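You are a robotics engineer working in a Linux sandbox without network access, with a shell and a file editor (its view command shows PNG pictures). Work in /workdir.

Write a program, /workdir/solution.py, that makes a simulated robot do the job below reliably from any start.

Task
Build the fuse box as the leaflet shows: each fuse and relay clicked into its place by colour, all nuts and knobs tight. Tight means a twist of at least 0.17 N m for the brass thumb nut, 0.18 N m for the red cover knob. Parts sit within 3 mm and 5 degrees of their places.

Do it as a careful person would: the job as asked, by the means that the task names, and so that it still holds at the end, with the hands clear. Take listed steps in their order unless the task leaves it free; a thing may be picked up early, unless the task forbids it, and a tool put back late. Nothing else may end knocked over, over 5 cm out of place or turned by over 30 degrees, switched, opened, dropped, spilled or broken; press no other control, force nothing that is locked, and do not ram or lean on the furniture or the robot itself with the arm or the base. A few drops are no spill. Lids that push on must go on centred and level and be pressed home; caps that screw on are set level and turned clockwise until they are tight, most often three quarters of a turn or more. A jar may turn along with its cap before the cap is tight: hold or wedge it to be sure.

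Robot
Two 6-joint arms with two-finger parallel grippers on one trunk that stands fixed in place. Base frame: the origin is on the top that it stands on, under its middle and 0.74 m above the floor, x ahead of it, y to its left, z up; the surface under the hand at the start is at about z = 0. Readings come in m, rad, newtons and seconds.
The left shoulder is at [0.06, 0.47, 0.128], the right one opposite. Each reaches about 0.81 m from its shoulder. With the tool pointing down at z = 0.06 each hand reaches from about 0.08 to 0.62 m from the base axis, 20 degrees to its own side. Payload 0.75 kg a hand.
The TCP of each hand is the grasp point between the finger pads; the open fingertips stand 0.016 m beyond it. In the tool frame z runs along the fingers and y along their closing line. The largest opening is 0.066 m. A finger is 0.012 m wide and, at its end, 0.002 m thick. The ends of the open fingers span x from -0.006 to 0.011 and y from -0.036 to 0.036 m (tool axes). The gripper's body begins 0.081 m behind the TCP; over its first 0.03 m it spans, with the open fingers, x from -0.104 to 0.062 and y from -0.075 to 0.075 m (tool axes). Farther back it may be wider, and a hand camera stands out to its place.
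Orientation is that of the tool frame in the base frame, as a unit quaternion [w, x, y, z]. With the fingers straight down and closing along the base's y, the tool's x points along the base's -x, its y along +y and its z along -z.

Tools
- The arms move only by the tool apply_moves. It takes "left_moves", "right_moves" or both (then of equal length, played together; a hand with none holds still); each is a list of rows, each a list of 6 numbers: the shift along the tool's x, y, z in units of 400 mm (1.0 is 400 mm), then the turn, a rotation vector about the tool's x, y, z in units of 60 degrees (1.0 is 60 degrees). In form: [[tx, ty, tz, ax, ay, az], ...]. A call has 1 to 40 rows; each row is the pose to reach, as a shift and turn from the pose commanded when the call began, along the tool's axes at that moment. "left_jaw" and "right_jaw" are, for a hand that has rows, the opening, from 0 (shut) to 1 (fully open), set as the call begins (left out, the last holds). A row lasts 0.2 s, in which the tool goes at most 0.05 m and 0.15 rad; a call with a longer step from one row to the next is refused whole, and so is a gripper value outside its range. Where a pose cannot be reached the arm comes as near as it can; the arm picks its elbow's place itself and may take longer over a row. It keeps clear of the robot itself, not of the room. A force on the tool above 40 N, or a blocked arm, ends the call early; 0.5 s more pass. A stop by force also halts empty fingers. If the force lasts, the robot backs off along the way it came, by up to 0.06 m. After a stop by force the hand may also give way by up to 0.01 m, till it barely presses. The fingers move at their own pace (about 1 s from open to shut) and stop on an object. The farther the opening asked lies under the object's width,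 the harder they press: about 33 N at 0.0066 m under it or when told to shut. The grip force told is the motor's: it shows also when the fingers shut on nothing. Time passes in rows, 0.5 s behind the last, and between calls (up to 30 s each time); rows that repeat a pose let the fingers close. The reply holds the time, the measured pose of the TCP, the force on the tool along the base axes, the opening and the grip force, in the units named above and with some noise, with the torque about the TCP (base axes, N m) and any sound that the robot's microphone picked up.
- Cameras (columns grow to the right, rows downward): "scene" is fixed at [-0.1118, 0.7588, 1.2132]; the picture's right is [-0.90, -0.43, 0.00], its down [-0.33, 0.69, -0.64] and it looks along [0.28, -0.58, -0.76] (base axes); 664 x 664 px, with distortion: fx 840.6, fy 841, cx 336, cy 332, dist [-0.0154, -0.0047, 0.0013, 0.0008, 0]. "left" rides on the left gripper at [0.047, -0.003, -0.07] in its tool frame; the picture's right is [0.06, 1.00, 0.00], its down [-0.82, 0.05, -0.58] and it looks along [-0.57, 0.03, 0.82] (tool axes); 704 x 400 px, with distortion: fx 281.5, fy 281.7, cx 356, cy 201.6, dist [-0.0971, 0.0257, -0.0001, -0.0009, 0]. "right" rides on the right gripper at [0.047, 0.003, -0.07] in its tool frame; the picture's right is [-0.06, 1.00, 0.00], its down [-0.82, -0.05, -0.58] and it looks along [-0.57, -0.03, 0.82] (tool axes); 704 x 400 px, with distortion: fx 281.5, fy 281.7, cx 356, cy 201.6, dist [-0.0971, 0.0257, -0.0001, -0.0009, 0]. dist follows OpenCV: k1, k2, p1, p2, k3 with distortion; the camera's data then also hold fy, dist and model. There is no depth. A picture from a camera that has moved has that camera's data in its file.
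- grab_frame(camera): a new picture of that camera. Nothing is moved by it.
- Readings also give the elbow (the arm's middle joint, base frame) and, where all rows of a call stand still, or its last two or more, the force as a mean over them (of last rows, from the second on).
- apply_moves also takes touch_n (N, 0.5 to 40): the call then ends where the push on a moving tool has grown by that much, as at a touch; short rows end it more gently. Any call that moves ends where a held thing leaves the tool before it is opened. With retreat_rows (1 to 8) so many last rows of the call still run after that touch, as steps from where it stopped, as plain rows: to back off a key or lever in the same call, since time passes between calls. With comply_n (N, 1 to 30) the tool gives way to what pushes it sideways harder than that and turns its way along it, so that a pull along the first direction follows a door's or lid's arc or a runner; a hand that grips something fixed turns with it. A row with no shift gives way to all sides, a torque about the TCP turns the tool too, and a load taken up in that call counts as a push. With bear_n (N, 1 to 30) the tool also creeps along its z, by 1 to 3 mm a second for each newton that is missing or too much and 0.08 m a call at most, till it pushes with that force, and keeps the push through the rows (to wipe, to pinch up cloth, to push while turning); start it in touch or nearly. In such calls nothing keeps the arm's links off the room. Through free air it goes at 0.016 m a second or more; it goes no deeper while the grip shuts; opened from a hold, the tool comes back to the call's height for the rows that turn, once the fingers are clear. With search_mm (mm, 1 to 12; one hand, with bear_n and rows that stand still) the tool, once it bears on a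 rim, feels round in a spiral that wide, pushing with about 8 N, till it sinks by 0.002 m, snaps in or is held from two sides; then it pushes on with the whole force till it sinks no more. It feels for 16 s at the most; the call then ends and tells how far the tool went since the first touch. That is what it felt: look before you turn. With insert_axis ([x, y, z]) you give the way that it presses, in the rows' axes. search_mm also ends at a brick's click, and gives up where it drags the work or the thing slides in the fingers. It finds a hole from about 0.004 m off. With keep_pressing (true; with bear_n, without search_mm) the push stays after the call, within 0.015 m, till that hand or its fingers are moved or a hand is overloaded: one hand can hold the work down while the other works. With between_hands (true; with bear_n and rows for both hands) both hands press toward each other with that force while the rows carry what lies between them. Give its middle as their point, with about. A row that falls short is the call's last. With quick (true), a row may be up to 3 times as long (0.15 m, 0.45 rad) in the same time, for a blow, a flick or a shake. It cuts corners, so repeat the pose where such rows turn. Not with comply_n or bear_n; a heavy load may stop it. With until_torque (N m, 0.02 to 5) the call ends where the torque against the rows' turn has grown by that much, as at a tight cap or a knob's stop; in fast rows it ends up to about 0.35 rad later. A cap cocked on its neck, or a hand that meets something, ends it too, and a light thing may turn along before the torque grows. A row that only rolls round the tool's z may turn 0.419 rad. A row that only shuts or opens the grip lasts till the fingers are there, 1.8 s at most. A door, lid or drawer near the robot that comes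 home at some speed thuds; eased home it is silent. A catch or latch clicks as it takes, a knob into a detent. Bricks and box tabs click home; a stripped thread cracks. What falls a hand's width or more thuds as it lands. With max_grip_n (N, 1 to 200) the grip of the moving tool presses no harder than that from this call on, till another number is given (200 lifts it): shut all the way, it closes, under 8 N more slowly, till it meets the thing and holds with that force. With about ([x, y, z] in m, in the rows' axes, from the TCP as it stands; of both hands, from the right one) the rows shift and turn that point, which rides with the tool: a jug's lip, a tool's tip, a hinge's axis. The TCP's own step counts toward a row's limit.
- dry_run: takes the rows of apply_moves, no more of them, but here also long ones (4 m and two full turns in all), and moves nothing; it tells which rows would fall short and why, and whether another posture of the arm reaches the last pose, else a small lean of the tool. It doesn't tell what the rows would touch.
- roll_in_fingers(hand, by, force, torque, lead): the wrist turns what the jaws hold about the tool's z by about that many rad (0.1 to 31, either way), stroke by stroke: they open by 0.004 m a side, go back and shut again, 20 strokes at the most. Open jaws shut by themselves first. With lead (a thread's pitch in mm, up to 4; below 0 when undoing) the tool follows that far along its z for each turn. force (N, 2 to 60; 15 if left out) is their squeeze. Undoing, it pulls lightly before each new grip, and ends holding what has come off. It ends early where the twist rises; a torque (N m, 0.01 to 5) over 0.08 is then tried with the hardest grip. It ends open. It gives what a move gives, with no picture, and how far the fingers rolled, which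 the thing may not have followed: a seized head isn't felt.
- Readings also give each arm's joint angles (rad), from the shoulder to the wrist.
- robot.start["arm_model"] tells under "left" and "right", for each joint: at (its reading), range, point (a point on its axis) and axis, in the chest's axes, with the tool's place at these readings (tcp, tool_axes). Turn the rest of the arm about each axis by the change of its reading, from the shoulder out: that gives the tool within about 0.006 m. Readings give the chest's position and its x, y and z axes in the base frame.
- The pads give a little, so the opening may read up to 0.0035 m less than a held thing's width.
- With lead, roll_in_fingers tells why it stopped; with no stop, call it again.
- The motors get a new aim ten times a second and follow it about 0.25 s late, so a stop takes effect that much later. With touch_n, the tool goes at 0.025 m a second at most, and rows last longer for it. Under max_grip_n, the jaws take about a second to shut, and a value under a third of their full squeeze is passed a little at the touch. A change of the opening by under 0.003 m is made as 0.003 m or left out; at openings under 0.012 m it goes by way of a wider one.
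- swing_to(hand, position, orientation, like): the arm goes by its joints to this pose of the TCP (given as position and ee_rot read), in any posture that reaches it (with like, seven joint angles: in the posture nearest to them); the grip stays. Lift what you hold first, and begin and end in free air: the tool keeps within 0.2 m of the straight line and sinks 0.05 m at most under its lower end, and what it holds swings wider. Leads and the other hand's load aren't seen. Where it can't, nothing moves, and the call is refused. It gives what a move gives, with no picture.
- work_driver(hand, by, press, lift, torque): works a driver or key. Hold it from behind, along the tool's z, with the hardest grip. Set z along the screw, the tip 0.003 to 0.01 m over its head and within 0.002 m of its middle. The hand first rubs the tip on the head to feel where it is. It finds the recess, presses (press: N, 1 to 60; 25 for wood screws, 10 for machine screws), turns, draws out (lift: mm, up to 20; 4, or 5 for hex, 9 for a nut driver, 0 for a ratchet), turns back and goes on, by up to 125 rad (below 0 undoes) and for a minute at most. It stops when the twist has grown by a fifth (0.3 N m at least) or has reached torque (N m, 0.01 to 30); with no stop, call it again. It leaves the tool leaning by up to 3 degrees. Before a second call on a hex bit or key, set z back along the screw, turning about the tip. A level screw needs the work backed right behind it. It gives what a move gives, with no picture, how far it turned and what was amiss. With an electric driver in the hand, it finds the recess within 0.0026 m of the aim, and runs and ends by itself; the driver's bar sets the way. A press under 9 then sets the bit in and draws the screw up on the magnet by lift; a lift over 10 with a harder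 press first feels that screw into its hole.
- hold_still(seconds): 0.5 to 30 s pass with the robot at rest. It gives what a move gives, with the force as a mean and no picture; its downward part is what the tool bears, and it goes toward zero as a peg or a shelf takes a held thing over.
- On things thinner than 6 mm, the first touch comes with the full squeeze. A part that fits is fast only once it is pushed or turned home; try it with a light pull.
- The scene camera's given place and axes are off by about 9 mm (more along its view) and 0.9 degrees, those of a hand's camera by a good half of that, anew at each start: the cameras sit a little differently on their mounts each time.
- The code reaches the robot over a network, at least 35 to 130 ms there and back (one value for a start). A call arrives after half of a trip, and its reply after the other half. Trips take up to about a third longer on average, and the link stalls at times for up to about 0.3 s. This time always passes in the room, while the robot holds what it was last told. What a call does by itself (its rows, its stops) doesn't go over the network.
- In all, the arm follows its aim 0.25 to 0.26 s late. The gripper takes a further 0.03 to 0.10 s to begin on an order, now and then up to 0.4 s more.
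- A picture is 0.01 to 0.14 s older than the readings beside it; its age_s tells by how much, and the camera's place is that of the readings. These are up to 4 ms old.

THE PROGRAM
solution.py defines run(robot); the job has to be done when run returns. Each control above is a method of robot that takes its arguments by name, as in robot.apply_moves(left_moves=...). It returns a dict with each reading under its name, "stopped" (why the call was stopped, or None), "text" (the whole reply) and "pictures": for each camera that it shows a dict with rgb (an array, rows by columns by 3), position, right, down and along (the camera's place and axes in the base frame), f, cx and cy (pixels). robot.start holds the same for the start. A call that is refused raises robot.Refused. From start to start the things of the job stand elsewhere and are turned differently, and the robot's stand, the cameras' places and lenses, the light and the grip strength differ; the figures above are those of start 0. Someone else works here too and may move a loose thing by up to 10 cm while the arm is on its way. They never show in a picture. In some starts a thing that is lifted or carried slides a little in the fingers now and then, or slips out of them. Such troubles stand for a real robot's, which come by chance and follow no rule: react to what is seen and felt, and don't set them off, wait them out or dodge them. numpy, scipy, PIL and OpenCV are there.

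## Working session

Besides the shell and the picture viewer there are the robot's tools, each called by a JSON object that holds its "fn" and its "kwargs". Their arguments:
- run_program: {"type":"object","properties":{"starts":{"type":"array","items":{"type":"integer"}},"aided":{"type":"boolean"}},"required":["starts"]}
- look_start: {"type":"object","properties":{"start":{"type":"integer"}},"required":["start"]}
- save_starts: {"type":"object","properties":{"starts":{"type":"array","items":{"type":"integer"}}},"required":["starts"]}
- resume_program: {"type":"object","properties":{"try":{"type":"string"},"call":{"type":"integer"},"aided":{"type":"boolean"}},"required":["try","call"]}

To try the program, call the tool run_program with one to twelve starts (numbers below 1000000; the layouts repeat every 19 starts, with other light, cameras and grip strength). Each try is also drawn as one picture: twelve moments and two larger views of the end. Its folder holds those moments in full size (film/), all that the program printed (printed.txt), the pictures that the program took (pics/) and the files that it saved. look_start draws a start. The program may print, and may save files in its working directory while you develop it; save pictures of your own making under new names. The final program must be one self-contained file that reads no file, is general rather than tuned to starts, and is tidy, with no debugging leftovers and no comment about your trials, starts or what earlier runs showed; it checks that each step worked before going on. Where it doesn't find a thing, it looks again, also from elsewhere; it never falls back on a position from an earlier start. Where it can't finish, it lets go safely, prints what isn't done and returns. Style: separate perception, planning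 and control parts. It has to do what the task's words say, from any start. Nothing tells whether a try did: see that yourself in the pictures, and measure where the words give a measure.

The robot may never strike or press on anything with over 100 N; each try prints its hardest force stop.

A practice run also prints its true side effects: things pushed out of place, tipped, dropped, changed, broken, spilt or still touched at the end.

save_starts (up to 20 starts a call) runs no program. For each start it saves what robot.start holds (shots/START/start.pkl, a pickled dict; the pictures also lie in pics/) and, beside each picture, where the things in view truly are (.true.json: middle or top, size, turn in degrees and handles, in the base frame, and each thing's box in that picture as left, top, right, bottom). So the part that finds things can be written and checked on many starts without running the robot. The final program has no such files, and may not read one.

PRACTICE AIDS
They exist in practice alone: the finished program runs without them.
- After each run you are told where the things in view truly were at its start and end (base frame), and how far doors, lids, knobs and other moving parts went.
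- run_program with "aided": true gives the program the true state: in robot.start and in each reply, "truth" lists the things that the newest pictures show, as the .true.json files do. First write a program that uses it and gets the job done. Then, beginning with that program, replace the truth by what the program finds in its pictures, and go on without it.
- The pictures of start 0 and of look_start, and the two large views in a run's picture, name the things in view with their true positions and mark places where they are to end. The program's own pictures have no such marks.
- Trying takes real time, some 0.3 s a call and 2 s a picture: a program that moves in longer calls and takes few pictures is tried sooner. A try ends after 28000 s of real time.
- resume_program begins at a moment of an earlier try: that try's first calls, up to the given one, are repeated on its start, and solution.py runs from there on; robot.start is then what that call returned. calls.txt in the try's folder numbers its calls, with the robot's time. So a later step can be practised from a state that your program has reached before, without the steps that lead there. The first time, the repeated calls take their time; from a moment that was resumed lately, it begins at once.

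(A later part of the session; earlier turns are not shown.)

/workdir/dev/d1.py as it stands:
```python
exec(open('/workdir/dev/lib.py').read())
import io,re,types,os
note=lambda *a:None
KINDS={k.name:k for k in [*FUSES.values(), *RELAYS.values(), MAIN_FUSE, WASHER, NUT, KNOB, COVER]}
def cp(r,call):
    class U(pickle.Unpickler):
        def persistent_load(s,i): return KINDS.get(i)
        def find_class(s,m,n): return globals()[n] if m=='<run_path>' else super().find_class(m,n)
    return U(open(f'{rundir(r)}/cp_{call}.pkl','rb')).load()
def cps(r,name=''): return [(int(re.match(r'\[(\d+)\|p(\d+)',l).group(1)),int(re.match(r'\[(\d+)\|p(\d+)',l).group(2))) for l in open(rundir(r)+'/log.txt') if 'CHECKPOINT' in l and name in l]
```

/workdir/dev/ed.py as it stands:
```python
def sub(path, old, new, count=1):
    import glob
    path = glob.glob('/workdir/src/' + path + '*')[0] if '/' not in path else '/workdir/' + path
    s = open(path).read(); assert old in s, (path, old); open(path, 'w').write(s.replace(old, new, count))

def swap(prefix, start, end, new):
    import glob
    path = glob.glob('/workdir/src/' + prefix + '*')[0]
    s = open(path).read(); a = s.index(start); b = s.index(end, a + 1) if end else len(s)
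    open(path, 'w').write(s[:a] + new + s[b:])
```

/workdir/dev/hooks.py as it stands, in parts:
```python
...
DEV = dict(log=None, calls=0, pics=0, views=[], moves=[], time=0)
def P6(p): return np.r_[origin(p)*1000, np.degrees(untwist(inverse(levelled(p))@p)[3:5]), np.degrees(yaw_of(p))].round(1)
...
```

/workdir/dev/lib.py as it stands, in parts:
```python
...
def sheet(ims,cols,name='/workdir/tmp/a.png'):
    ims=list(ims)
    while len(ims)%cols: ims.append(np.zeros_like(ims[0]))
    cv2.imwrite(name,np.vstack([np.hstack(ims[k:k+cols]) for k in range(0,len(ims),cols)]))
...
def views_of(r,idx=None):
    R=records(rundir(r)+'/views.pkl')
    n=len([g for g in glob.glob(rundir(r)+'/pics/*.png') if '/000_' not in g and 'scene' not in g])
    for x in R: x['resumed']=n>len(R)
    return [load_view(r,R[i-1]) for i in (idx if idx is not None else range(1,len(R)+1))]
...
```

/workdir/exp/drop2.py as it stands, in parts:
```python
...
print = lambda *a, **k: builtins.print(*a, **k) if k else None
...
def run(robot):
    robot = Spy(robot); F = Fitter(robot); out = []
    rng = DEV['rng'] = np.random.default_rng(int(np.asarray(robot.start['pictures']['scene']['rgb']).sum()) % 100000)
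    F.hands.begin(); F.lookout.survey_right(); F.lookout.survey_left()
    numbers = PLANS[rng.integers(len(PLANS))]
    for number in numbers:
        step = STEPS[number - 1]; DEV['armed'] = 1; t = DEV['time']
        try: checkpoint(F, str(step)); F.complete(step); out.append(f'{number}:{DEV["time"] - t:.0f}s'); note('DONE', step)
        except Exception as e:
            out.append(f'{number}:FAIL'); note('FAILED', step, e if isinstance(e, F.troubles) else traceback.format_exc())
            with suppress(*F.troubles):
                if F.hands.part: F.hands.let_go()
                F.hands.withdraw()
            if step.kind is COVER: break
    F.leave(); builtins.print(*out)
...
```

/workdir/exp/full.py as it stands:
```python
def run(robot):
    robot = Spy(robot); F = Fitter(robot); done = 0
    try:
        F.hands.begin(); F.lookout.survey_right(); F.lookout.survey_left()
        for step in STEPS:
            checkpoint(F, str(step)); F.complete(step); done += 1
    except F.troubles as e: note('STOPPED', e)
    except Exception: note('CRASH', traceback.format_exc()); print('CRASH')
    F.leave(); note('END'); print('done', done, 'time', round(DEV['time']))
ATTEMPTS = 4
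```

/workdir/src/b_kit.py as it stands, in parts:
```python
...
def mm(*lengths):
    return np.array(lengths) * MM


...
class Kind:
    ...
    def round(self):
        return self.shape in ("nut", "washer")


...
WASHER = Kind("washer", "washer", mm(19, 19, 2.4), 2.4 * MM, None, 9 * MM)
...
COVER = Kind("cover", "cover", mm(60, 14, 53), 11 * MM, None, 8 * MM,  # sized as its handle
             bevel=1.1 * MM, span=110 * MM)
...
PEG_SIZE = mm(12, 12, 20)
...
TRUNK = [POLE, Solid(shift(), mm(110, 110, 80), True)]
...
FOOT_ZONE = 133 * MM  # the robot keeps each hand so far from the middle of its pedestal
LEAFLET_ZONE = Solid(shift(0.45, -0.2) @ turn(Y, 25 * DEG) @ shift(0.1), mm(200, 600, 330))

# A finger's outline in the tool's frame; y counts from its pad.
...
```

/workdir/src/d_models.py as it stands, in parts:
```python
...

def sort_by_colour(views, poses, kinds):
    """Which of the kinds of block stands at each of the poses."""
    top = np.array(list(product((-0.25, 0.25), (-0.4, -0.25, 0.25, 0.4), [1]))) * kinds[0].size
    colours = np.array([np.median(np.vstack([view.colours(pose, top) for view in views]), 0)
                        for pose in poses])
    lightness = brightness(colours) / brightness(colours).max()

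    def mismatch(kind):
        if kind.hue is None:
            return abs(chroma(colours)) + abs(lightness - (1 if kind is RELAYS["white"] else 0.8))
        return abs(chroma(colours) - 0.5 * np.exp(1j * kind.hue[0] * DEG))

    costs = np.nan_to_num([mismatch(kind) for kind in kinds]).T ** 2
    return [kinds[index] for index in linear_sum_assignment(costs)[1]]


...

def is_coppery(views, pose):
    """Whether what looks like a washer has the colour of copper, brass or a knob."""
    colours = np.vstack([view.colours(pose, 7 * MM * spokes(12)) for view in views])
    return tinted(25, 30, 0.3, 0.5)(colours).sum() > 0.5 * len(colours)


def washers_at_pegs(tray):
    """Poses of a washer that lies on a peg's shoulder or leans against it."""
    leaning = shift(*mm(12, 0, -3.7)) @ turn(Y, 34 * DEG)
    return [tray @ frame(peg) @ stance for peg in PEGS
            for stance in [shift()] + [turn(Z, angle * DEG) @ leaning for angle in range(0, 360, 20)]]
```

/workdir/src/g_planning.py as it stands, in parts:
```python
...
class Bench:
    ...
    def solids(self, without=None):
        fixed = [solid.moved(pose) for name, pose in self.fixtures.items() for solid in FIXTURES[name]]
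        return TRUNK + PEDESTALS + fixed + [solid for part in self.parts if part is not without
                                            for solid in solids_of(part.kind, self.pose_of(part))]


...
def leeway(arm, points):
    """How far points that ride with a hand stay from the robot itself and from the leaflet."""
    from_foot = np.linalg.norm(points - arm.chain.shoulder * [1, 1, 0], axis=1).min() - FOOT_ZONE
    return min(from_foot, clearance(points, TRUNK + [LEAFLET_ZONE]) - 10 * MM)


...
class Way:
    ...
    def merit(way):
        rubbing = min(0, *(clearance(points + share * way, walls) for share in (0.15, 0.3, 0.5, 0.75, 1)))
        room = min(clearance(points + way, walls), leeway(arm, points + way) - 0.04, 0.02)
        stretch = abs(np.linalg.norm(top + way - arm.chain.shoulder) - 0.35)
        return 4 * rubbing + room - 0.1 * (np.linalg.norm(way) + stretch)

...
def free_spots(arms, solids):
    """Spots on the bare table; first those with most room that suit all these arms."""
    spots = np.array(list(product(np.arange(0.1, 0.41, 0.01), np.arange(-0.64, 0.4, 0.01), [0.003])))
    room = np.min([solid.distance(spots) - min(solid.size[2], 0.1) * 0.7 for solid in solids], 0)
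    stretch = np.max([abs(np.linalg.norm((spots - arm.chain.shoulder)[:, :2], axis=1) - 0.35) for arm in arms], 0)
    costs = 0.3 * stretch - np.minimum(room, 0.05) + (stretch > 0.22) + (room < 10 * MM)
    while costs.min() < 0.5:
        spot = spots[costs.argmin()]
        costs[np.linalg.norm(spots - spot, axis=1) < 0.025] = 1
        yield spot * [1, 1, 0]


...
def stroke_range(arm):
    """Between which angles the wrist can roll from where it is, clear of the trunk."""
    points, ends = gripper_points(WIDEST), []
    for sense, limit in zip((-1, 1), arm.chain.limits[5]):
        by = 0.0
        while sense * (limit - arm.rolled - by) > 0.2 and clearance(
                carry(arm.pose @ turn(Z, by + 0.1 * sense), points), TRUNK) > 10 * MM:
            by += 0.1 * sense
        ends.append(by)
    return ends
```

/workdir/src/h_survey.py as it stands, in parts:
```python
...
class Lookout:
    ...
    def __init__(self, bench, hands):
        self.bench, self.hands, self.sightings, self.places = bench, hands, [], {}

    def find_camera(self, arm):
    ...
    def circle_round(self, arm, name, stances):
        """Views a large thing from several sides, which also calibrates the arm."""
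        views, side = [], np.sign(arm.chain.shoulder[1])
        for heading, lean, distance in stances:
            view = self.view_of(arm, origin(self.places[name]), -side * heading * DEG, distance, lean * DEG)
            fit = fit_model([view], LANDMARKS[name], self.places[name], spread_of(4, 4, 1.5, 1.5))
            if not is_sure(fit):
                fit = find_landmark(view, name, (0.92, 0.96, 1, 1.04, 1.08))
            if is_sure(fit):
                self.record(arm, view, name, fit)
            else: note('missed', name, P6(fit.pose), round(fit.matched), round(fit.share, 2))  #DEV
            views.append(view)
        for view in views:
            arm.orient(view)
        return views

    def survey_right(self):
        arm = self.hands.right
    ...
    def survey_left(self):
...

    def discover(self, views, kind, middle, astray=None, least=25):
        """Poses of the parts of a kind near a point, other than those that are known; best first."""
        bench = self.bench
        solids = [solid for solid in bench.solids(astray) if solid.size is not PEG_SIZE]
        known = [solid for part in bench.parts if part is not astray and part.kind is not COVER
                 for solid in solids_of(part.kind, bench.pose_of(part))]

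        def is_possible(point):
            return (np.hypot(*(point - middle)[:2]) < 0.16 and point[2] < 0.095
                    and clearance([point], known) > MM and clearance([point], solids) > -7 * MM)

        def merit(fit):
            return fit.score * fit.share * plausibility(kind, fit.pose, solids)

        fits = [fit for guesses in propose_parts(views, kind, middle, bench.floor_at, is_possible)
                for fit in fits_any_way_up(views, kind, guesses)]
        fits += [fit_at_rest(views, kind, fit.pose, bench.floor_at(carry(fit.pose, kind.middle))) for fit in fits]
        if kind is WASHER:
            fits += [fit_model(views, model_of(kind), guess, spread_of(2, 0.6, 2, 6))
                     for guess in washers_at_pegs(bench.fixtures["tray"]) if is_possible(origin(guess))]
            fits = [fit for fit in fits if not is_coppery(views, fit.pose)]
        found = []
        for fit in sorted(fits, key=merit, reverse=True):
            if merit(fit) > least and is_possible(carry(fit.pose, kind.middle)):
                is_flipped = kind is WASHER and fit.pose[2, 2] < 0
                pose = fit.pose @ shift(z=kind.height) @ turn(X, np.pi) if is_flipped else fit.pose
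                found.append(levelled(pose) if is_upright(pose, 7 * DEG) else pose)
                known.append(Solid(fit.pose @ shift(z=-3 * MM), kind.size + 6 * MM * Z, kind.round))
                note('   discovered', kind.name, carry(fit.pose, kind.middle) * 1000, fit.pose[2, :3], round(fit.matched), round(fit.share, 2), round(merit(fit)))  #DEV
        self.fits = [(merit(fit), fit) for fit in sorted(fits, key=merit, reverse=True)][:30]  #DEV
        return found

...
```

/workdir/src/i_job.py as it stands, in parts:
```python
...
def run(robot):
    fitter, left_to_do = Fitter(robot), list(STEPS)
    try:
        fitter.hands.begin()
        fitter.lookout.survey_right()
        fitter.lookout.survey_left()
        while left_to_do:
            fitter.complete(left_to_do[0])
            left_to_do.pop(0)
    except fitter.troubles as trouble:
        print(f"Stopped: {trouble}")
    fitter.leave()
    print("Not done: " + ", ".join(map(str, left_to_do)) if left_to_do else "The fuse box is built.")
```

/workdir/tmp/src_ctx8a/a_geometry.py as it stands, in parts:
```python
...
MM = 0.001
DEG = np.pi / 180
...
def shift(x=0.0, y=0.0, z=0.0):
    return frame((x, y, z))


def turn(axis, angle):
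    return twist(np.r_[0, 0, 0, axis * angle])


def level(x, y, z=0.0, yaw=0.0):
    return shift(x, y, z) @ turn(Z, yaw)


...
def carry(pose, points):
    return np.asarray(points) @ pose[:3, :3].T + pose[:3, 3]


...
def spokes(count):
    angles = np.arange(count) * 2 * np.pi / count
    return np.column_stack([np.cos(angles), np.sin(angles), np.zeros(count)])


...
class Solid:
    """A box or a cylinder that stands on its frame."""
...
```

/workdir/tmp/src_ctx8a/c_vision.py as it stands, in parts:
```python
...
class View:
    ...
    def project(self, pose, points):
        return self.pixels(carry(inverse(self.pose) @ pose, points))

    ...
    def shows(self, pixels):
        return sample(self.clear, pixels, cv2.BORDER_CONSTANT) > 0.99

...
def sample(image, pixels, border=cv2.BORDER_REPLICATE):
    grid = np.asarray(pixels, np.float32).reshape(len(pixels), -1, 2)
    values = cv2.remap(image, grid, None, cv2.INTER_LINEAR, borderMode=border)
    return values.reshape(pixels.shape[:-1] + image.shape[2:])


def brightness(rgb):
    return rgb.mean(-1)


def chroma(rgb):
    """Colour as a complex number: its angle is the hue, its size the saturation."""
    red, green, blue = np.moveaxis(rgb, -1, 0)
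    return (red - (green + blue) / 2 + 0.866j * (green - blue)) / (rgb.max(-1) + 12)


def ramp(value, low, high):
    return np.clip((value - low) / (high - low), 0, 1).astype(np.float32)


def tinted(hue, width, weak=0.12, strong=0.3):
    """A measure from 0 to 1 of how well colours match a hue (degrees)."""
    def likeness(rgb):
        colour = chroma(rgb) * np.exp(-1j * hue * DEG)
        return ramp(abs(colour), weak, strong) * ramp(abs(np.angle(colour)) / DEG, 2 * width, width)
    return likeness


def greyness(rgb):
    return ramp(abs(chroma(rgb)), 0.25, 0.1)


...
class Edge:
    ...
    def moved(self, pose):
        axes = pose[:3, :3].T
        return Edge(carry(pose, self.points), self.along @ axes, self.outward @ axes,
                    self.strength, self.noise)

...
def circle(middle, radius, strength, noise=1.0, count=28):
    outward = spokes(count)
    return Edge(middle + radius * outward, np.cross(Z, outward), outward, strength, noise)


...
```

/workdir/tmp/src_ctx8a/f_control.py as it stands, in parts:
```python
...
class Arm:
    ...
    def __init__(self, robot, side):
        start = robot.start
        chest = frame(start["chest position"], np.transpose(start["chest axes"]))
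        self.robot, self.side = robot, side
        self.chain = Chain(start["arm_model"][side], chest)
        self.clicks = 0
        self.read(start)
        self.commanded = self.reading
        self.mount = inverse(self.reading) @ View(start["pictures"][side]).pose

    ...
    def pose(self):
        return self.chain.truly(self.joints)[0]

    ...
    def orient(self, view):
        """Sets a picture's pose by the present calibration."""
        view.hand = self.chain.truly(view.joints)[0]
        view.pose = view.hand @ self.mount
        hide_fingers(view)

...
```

```bash
cd /workdir/dev; grep -n "LEAFLET_ZONE" ../src/*.py *.py | cut -c1-150; cat > p12.py <<'E'
from ed import *
sub('b_','''LEAFLET_ZONE = Solid(shift(0.45, -0.2) @ turn(Y, 25 * DEG) @ shift(0.1), mm(200, 600, 330))
''','''
# The leaflet's frame lies in the middle of its lower edge, with x away from the reader.
LEAFLET_FACE, LEAFLET_WIDTH = turn(Y, 28 * DEG), 355 * MM
LEAFLET = Solid(LEAFLET_FACE @ shift(0.1), np.array([0.2, LEAFLET_WIDTH + 0.03, 0.33]))
FAR_SIDE = Solid(shift(0.45, -0.2) @ LEAFLET.pose, mm(200, 600, 330))  # shunned till the leaflet is seen
''')
sub('d_','''def sort_by_colour(''','''def find_leaflet(views):
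    """The pose in which the leaflet's pale margin shows best, or None."""
    def margin(grown):
        return carry(LEAFLET_FACE, np.array(
            [(0, y * LEAFLET_WIDTH, -grown) for y in np.linspace(-0.48, 0.48, 9)]
            + [(0, side * (LEAFLET_WIDTH / 2 + grown), z) for z in mm(20, 50, 80, 110) for side in (-1, 1)]))

    images = [cv2.blur(greyness(view.rgb) * ramp(brightness(view.rgb), 60, 140), (3, 3)) for view in views]
    places = np.array(list(product(np.arange(0.36, 0.62, 0.008), np.arange(-0.4, 0.2, 0.008), [0])))
    choices = [(10, None)]
    for yaw in np.arange(-26, 27, 2) * DEG:
        scores = 0
        for view, image in zip(views, images):
            inner, outer = (view.project(shift(), places[:, None] + carry(turn(Z, yaw), margin(grown)))
                            for grown in mm(-7, 7))
            scores += ((sample(image, inner) - sample(image, outer)) * view.shows(inner) * view.shows(outer)).sum(1)
        choices.append((scores.max(), level(*places[scores.argmax()], yaw)))
    note('leaflet', max(score for score, _ in choices))  #DEV
    return max(choices, key=lambda choice: choice[0])[1]


def sort_by_colour(''')
swap('d_','def is_coppery(','def washers_at_pegs','''def has_its_colour(views, kind, pose):
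    """Whether what has the shape of a part is not plainly of another colour."""
    if kind is WASHER:
        colours = np.vstack([view.colours(pose, 7 * MM * spokes(12)) for view in views])
        return tinted(25, 30, 0.3, 0.5)(colours).sum() < 0.5 * len(colours)
    points = kind.middle + (Solid(shift(), kind.size, kind.round).points() - kind.middle) * 0.6
    colours = np.vstack([view.colours(pose, points) for view in views])
    likeness = tinted(*kind.hue)(colours) if kind.hue else abs(chroma(colours)) < 0.22
    return likeness.sum() > 0.45 * len(colours)


''')
sub('h_','''            fits = [fit for fit in fits if not is_coppery(views, fit.pose)]
''','')
sub('h_','''            if merit(fit) > least and is_possible(carry(fit.pose, kind.middle)):
''','''            if (merit(fit) > least and is_possible(carry(fit.pose, kind.middle))
                    and has_its_colour(views, kind, fit.pose)):
''')
sub('h_','''        solids = [solid for solid in bench.solids(astray) if solid.size is not PEG_SIZE]
''','''        solids = [solid for solid in bench.solids(astray) if solid.size is not PEG_SIZE]
        solids += self.hands.right.shunned
''')
sub('h_','''        self.bench, self.hands, self.sightings, self.places = bench, hands, [], {}
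''','''        self.bench, self.hands = bench, hands
        self.sightings, self.places, self.overviews = [], {}, []
''')
sub('h_','''            arm.orient(view)
        return views
''','''            arm.orient(view)
        self.overviews += views
        return views
''')
sub('h_','''    def discover(self,''','''    def survey(self):
        self.survey_right()
        self.survey_left()
        leaflet, self.overviews = find_leaflet(self.overviews), []
        if leaflet is not None:
            note('leaflet', P6(leaflet))  #DEV
            self.hands.left.shunned = self.hands.right.shunned = TRUNK + [LEAFLET.moved(leaflet)]

    def discover(self,''')
sub('i_','''        fitter.lookout.survey_right()
        fitter.lookout.survey_left()
''','''        fitter.lookout.survey()
''')
sub('f_','''        self.clicks = 0
''','''        self.shunned = TRUNK + [FAR_SIDE]  # what is too tall to pass over
        self.clicks = 0
''')
sub('g_p','TRUNK + [LEAFLET_ZONE]','arm.shunned')
sub('g_p','''0.1) * 0.7 for solid in solids], 0)''','''0.1) * 0.7 for solid in solids + arms[0].shunned], 0)''')
sub('g_p','''points), TRUNK) > 10 * MM''','''points), arm.shunned) > 10 * MM''')
for f in ('exp/full.py','exp/drop2.py'): sub(f,'F.lookout.survey_right(); F.lookout.survey_left()','F.lookout.survey()')
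E
python3 p12.py; cat > k7.py <<'E'
from d1 import *
ims=[]
for r in sorted(glob.glob('/workdir/runs/022_*')):
    c,p=cps(r)[0]; F=cp(r,c); vs=views_of(r,[5,6,7,8,10,11,12,16,17,18,p-3,p-2,p-1,p])
    for v in vs: (F.hands.left if v.side=='left' else F.hands.right).orient(v)
    t=time.time(); L=find_leaflet(vs); print(r[-3:],P6(L).round(),round(time.time()-t,1),[has_its_colour(vs[-4:] if q.pose[1,3]>0 else vs[4:7],q.kind,q.pose) for q in F.bench.parts if q.kind is not COVER].count(False))
    O=carry(LEAFLET_FACE,np.array([(0,y,0) for y in np.linspace(-.1775,.1775,30)]+[(0,s*.1775,z) for z in np.arange(0,.2,.012) for s in (-1,1)]))
    v=max(vs,key=lambda v:v.shows(v.project(L,O)).sum()); im=v.raw[:,:,::-1].copy()
    for q in v.project(L,O): cv2.circle(im,(int(q[0]),int(q[1])),3,(0,0,255),-1)
    ims.append(cv2.resize(im[::-1,::-1],None,fx=.5,fy=.5,interpolation=cv2.INTER_AREA))
sheet(ims,4)
E
OMP_NUM_THREADS=1 python3 k7.py
```

```text
../src/b_kit.py:90:LEAFLET_ZONE = Solid(shift(0.45, -0.2) @ turn(Y, 25 * DEG) @ shift(0.1), mm(200, 600, 330))
../src/g_planning.py:62:    return min(from_foot, clearance(points, TRUNK + [LEAFLET_ZONE]) - 10 * MM)
p3.py:8:LEAFLET_ZONE = Solid(shift(0.45, -0.2) @ turn(Y, 25 * DEG) @ shift(0.1), mm(200, 600, 330))
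p3.py:151:    clear = clearance(carry(hand, gripper_points(WIDEST)), TRUNK + [LEAFLET_ZONE]) > 10 * MM''')
p9.py:70:sub('b_', '''LEAFLET_ZONE =''', '''FOOT_ZONE = 133 * MM  # the robot keeps each hand so far from the middle of its pedestal
p9.py:71:LEAFLET_ZONE =''')
p9.py:81:    return min(from_foot, clearance(points, TRUNK + [LEAFLET_ZONE]) - 10 * MM)
100 [ 528. -232.    0.    0.    0.   -2.] 2.1 0
102 [ 464. -144.    0.    0.    0.    4.] 2.2 0
103 [ 496. -232.    0.    0.    0.    8.] 2.2 0
104 [ 456. -192.    0.    0.    0.   14.] 2.2 0
105 [488. -32.   0.   0.   0.  -4.] 2.2 0
107 [ 432. -296.    0.    0.    0.  -14.] 2.1 0
115 [ 520. -168.    0.    0.    0.    2.] 2.1 0
116 [ 424. -224.    0.    0.    0.   -8.] 2.1 0
120 [456. -72.   0.   0.   0.   0.] 2.3 0
125 [ 456. -304.    0.    0.    0.  -12.] 2.2 0
t98 [ 496. -256.    0.    0.    0.   -4.] 2.3 0
t99 [ 480. -200.    0.    0.    0.   10.] 2.2 0
```

View /workdir/tmp/a.png

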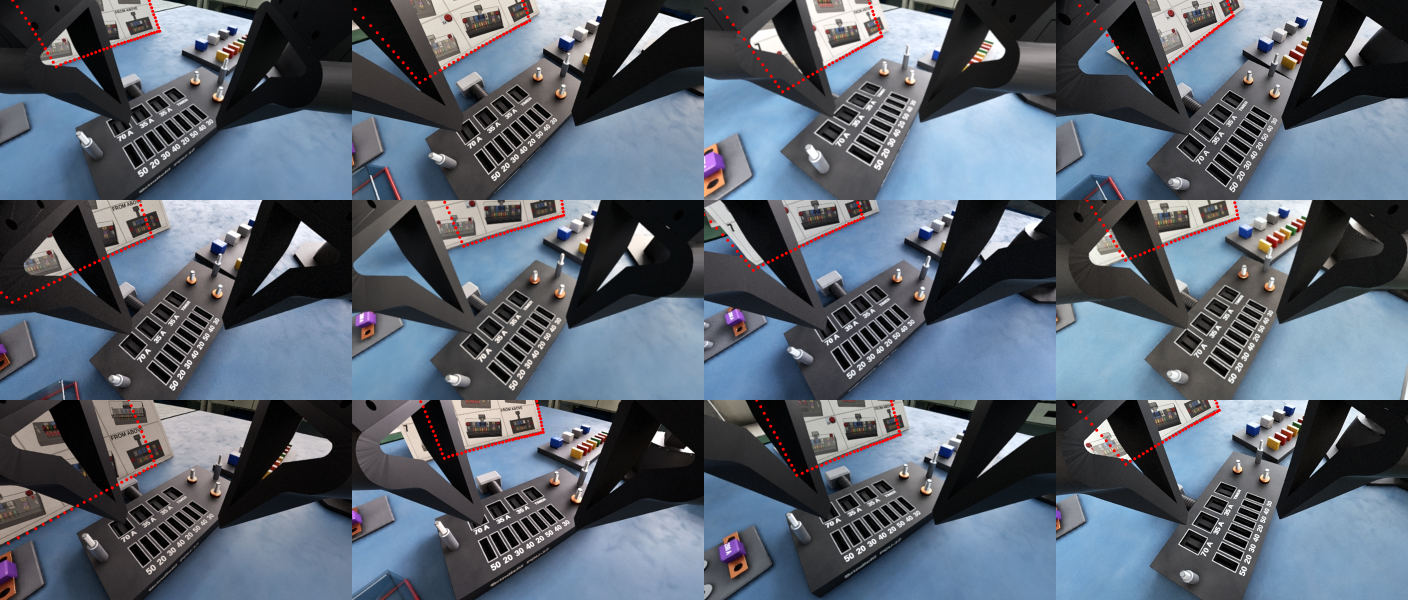

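```bash
cd /workdir; wc -l src/*.py; cat dev/k7.py
```

```text
   170 src/a_geometry.py
   166 src/b_kit.py
   358 src/c_vision.py
   406 src/d_models.py
   153 src/e_arm.py
   221 src/f_control.py
   422 src/g_planning.py
   134 src/g_zhands.py
   295 src/h_survey.py
   313 src/i_job.py
  2638 total
from d1 import *
ims=[]
for r in sorted(glob.glob('/workdir/runs/022_*')):
    c,p=cps(r)[0]; F=cp(r,c); vs=views_of(r,[5,6,7,8,10,11,12,16,17,18,p-3,p-2,p-1,p])
    for v in vs: (F.hands.left if v.side=='left' else F.hands.right).orient(v)
    t=time.time(); L=find_leaflet(vs); print(r[-3:],P6(L).round(),round(time.time()-t,1),[has_its_colour(vs[-4:] if q.pose[1,3]>0 else vs[4:7],q.kind,q.pose) for q in F.bench.parts if q.kind is not COVER].count(False))
    O=carry(LEAFLET_FACE,np.array([(0,y,0) for y in np.linspace(-.1775,.1775,30)]+[(0,s*.1775,z) for z in np.arange(0,.2,.012) for s in (-1,1)]))
    v=max(vs,key=lambda v:v.shows(v.project(L,O)).sum()); im=v.raw[:,:,::-1].copy()
    for q in v.project(L,O): cv2.circle(im,(int(q[0]),int(q[1])),3,(0,0,255),-1)
    ims.append(cv2.resize(im[::-1,::-1],None,fx=.5,fy=.5,interpolation=cv2.INTER_AREA))
sheet(ims,4)
```

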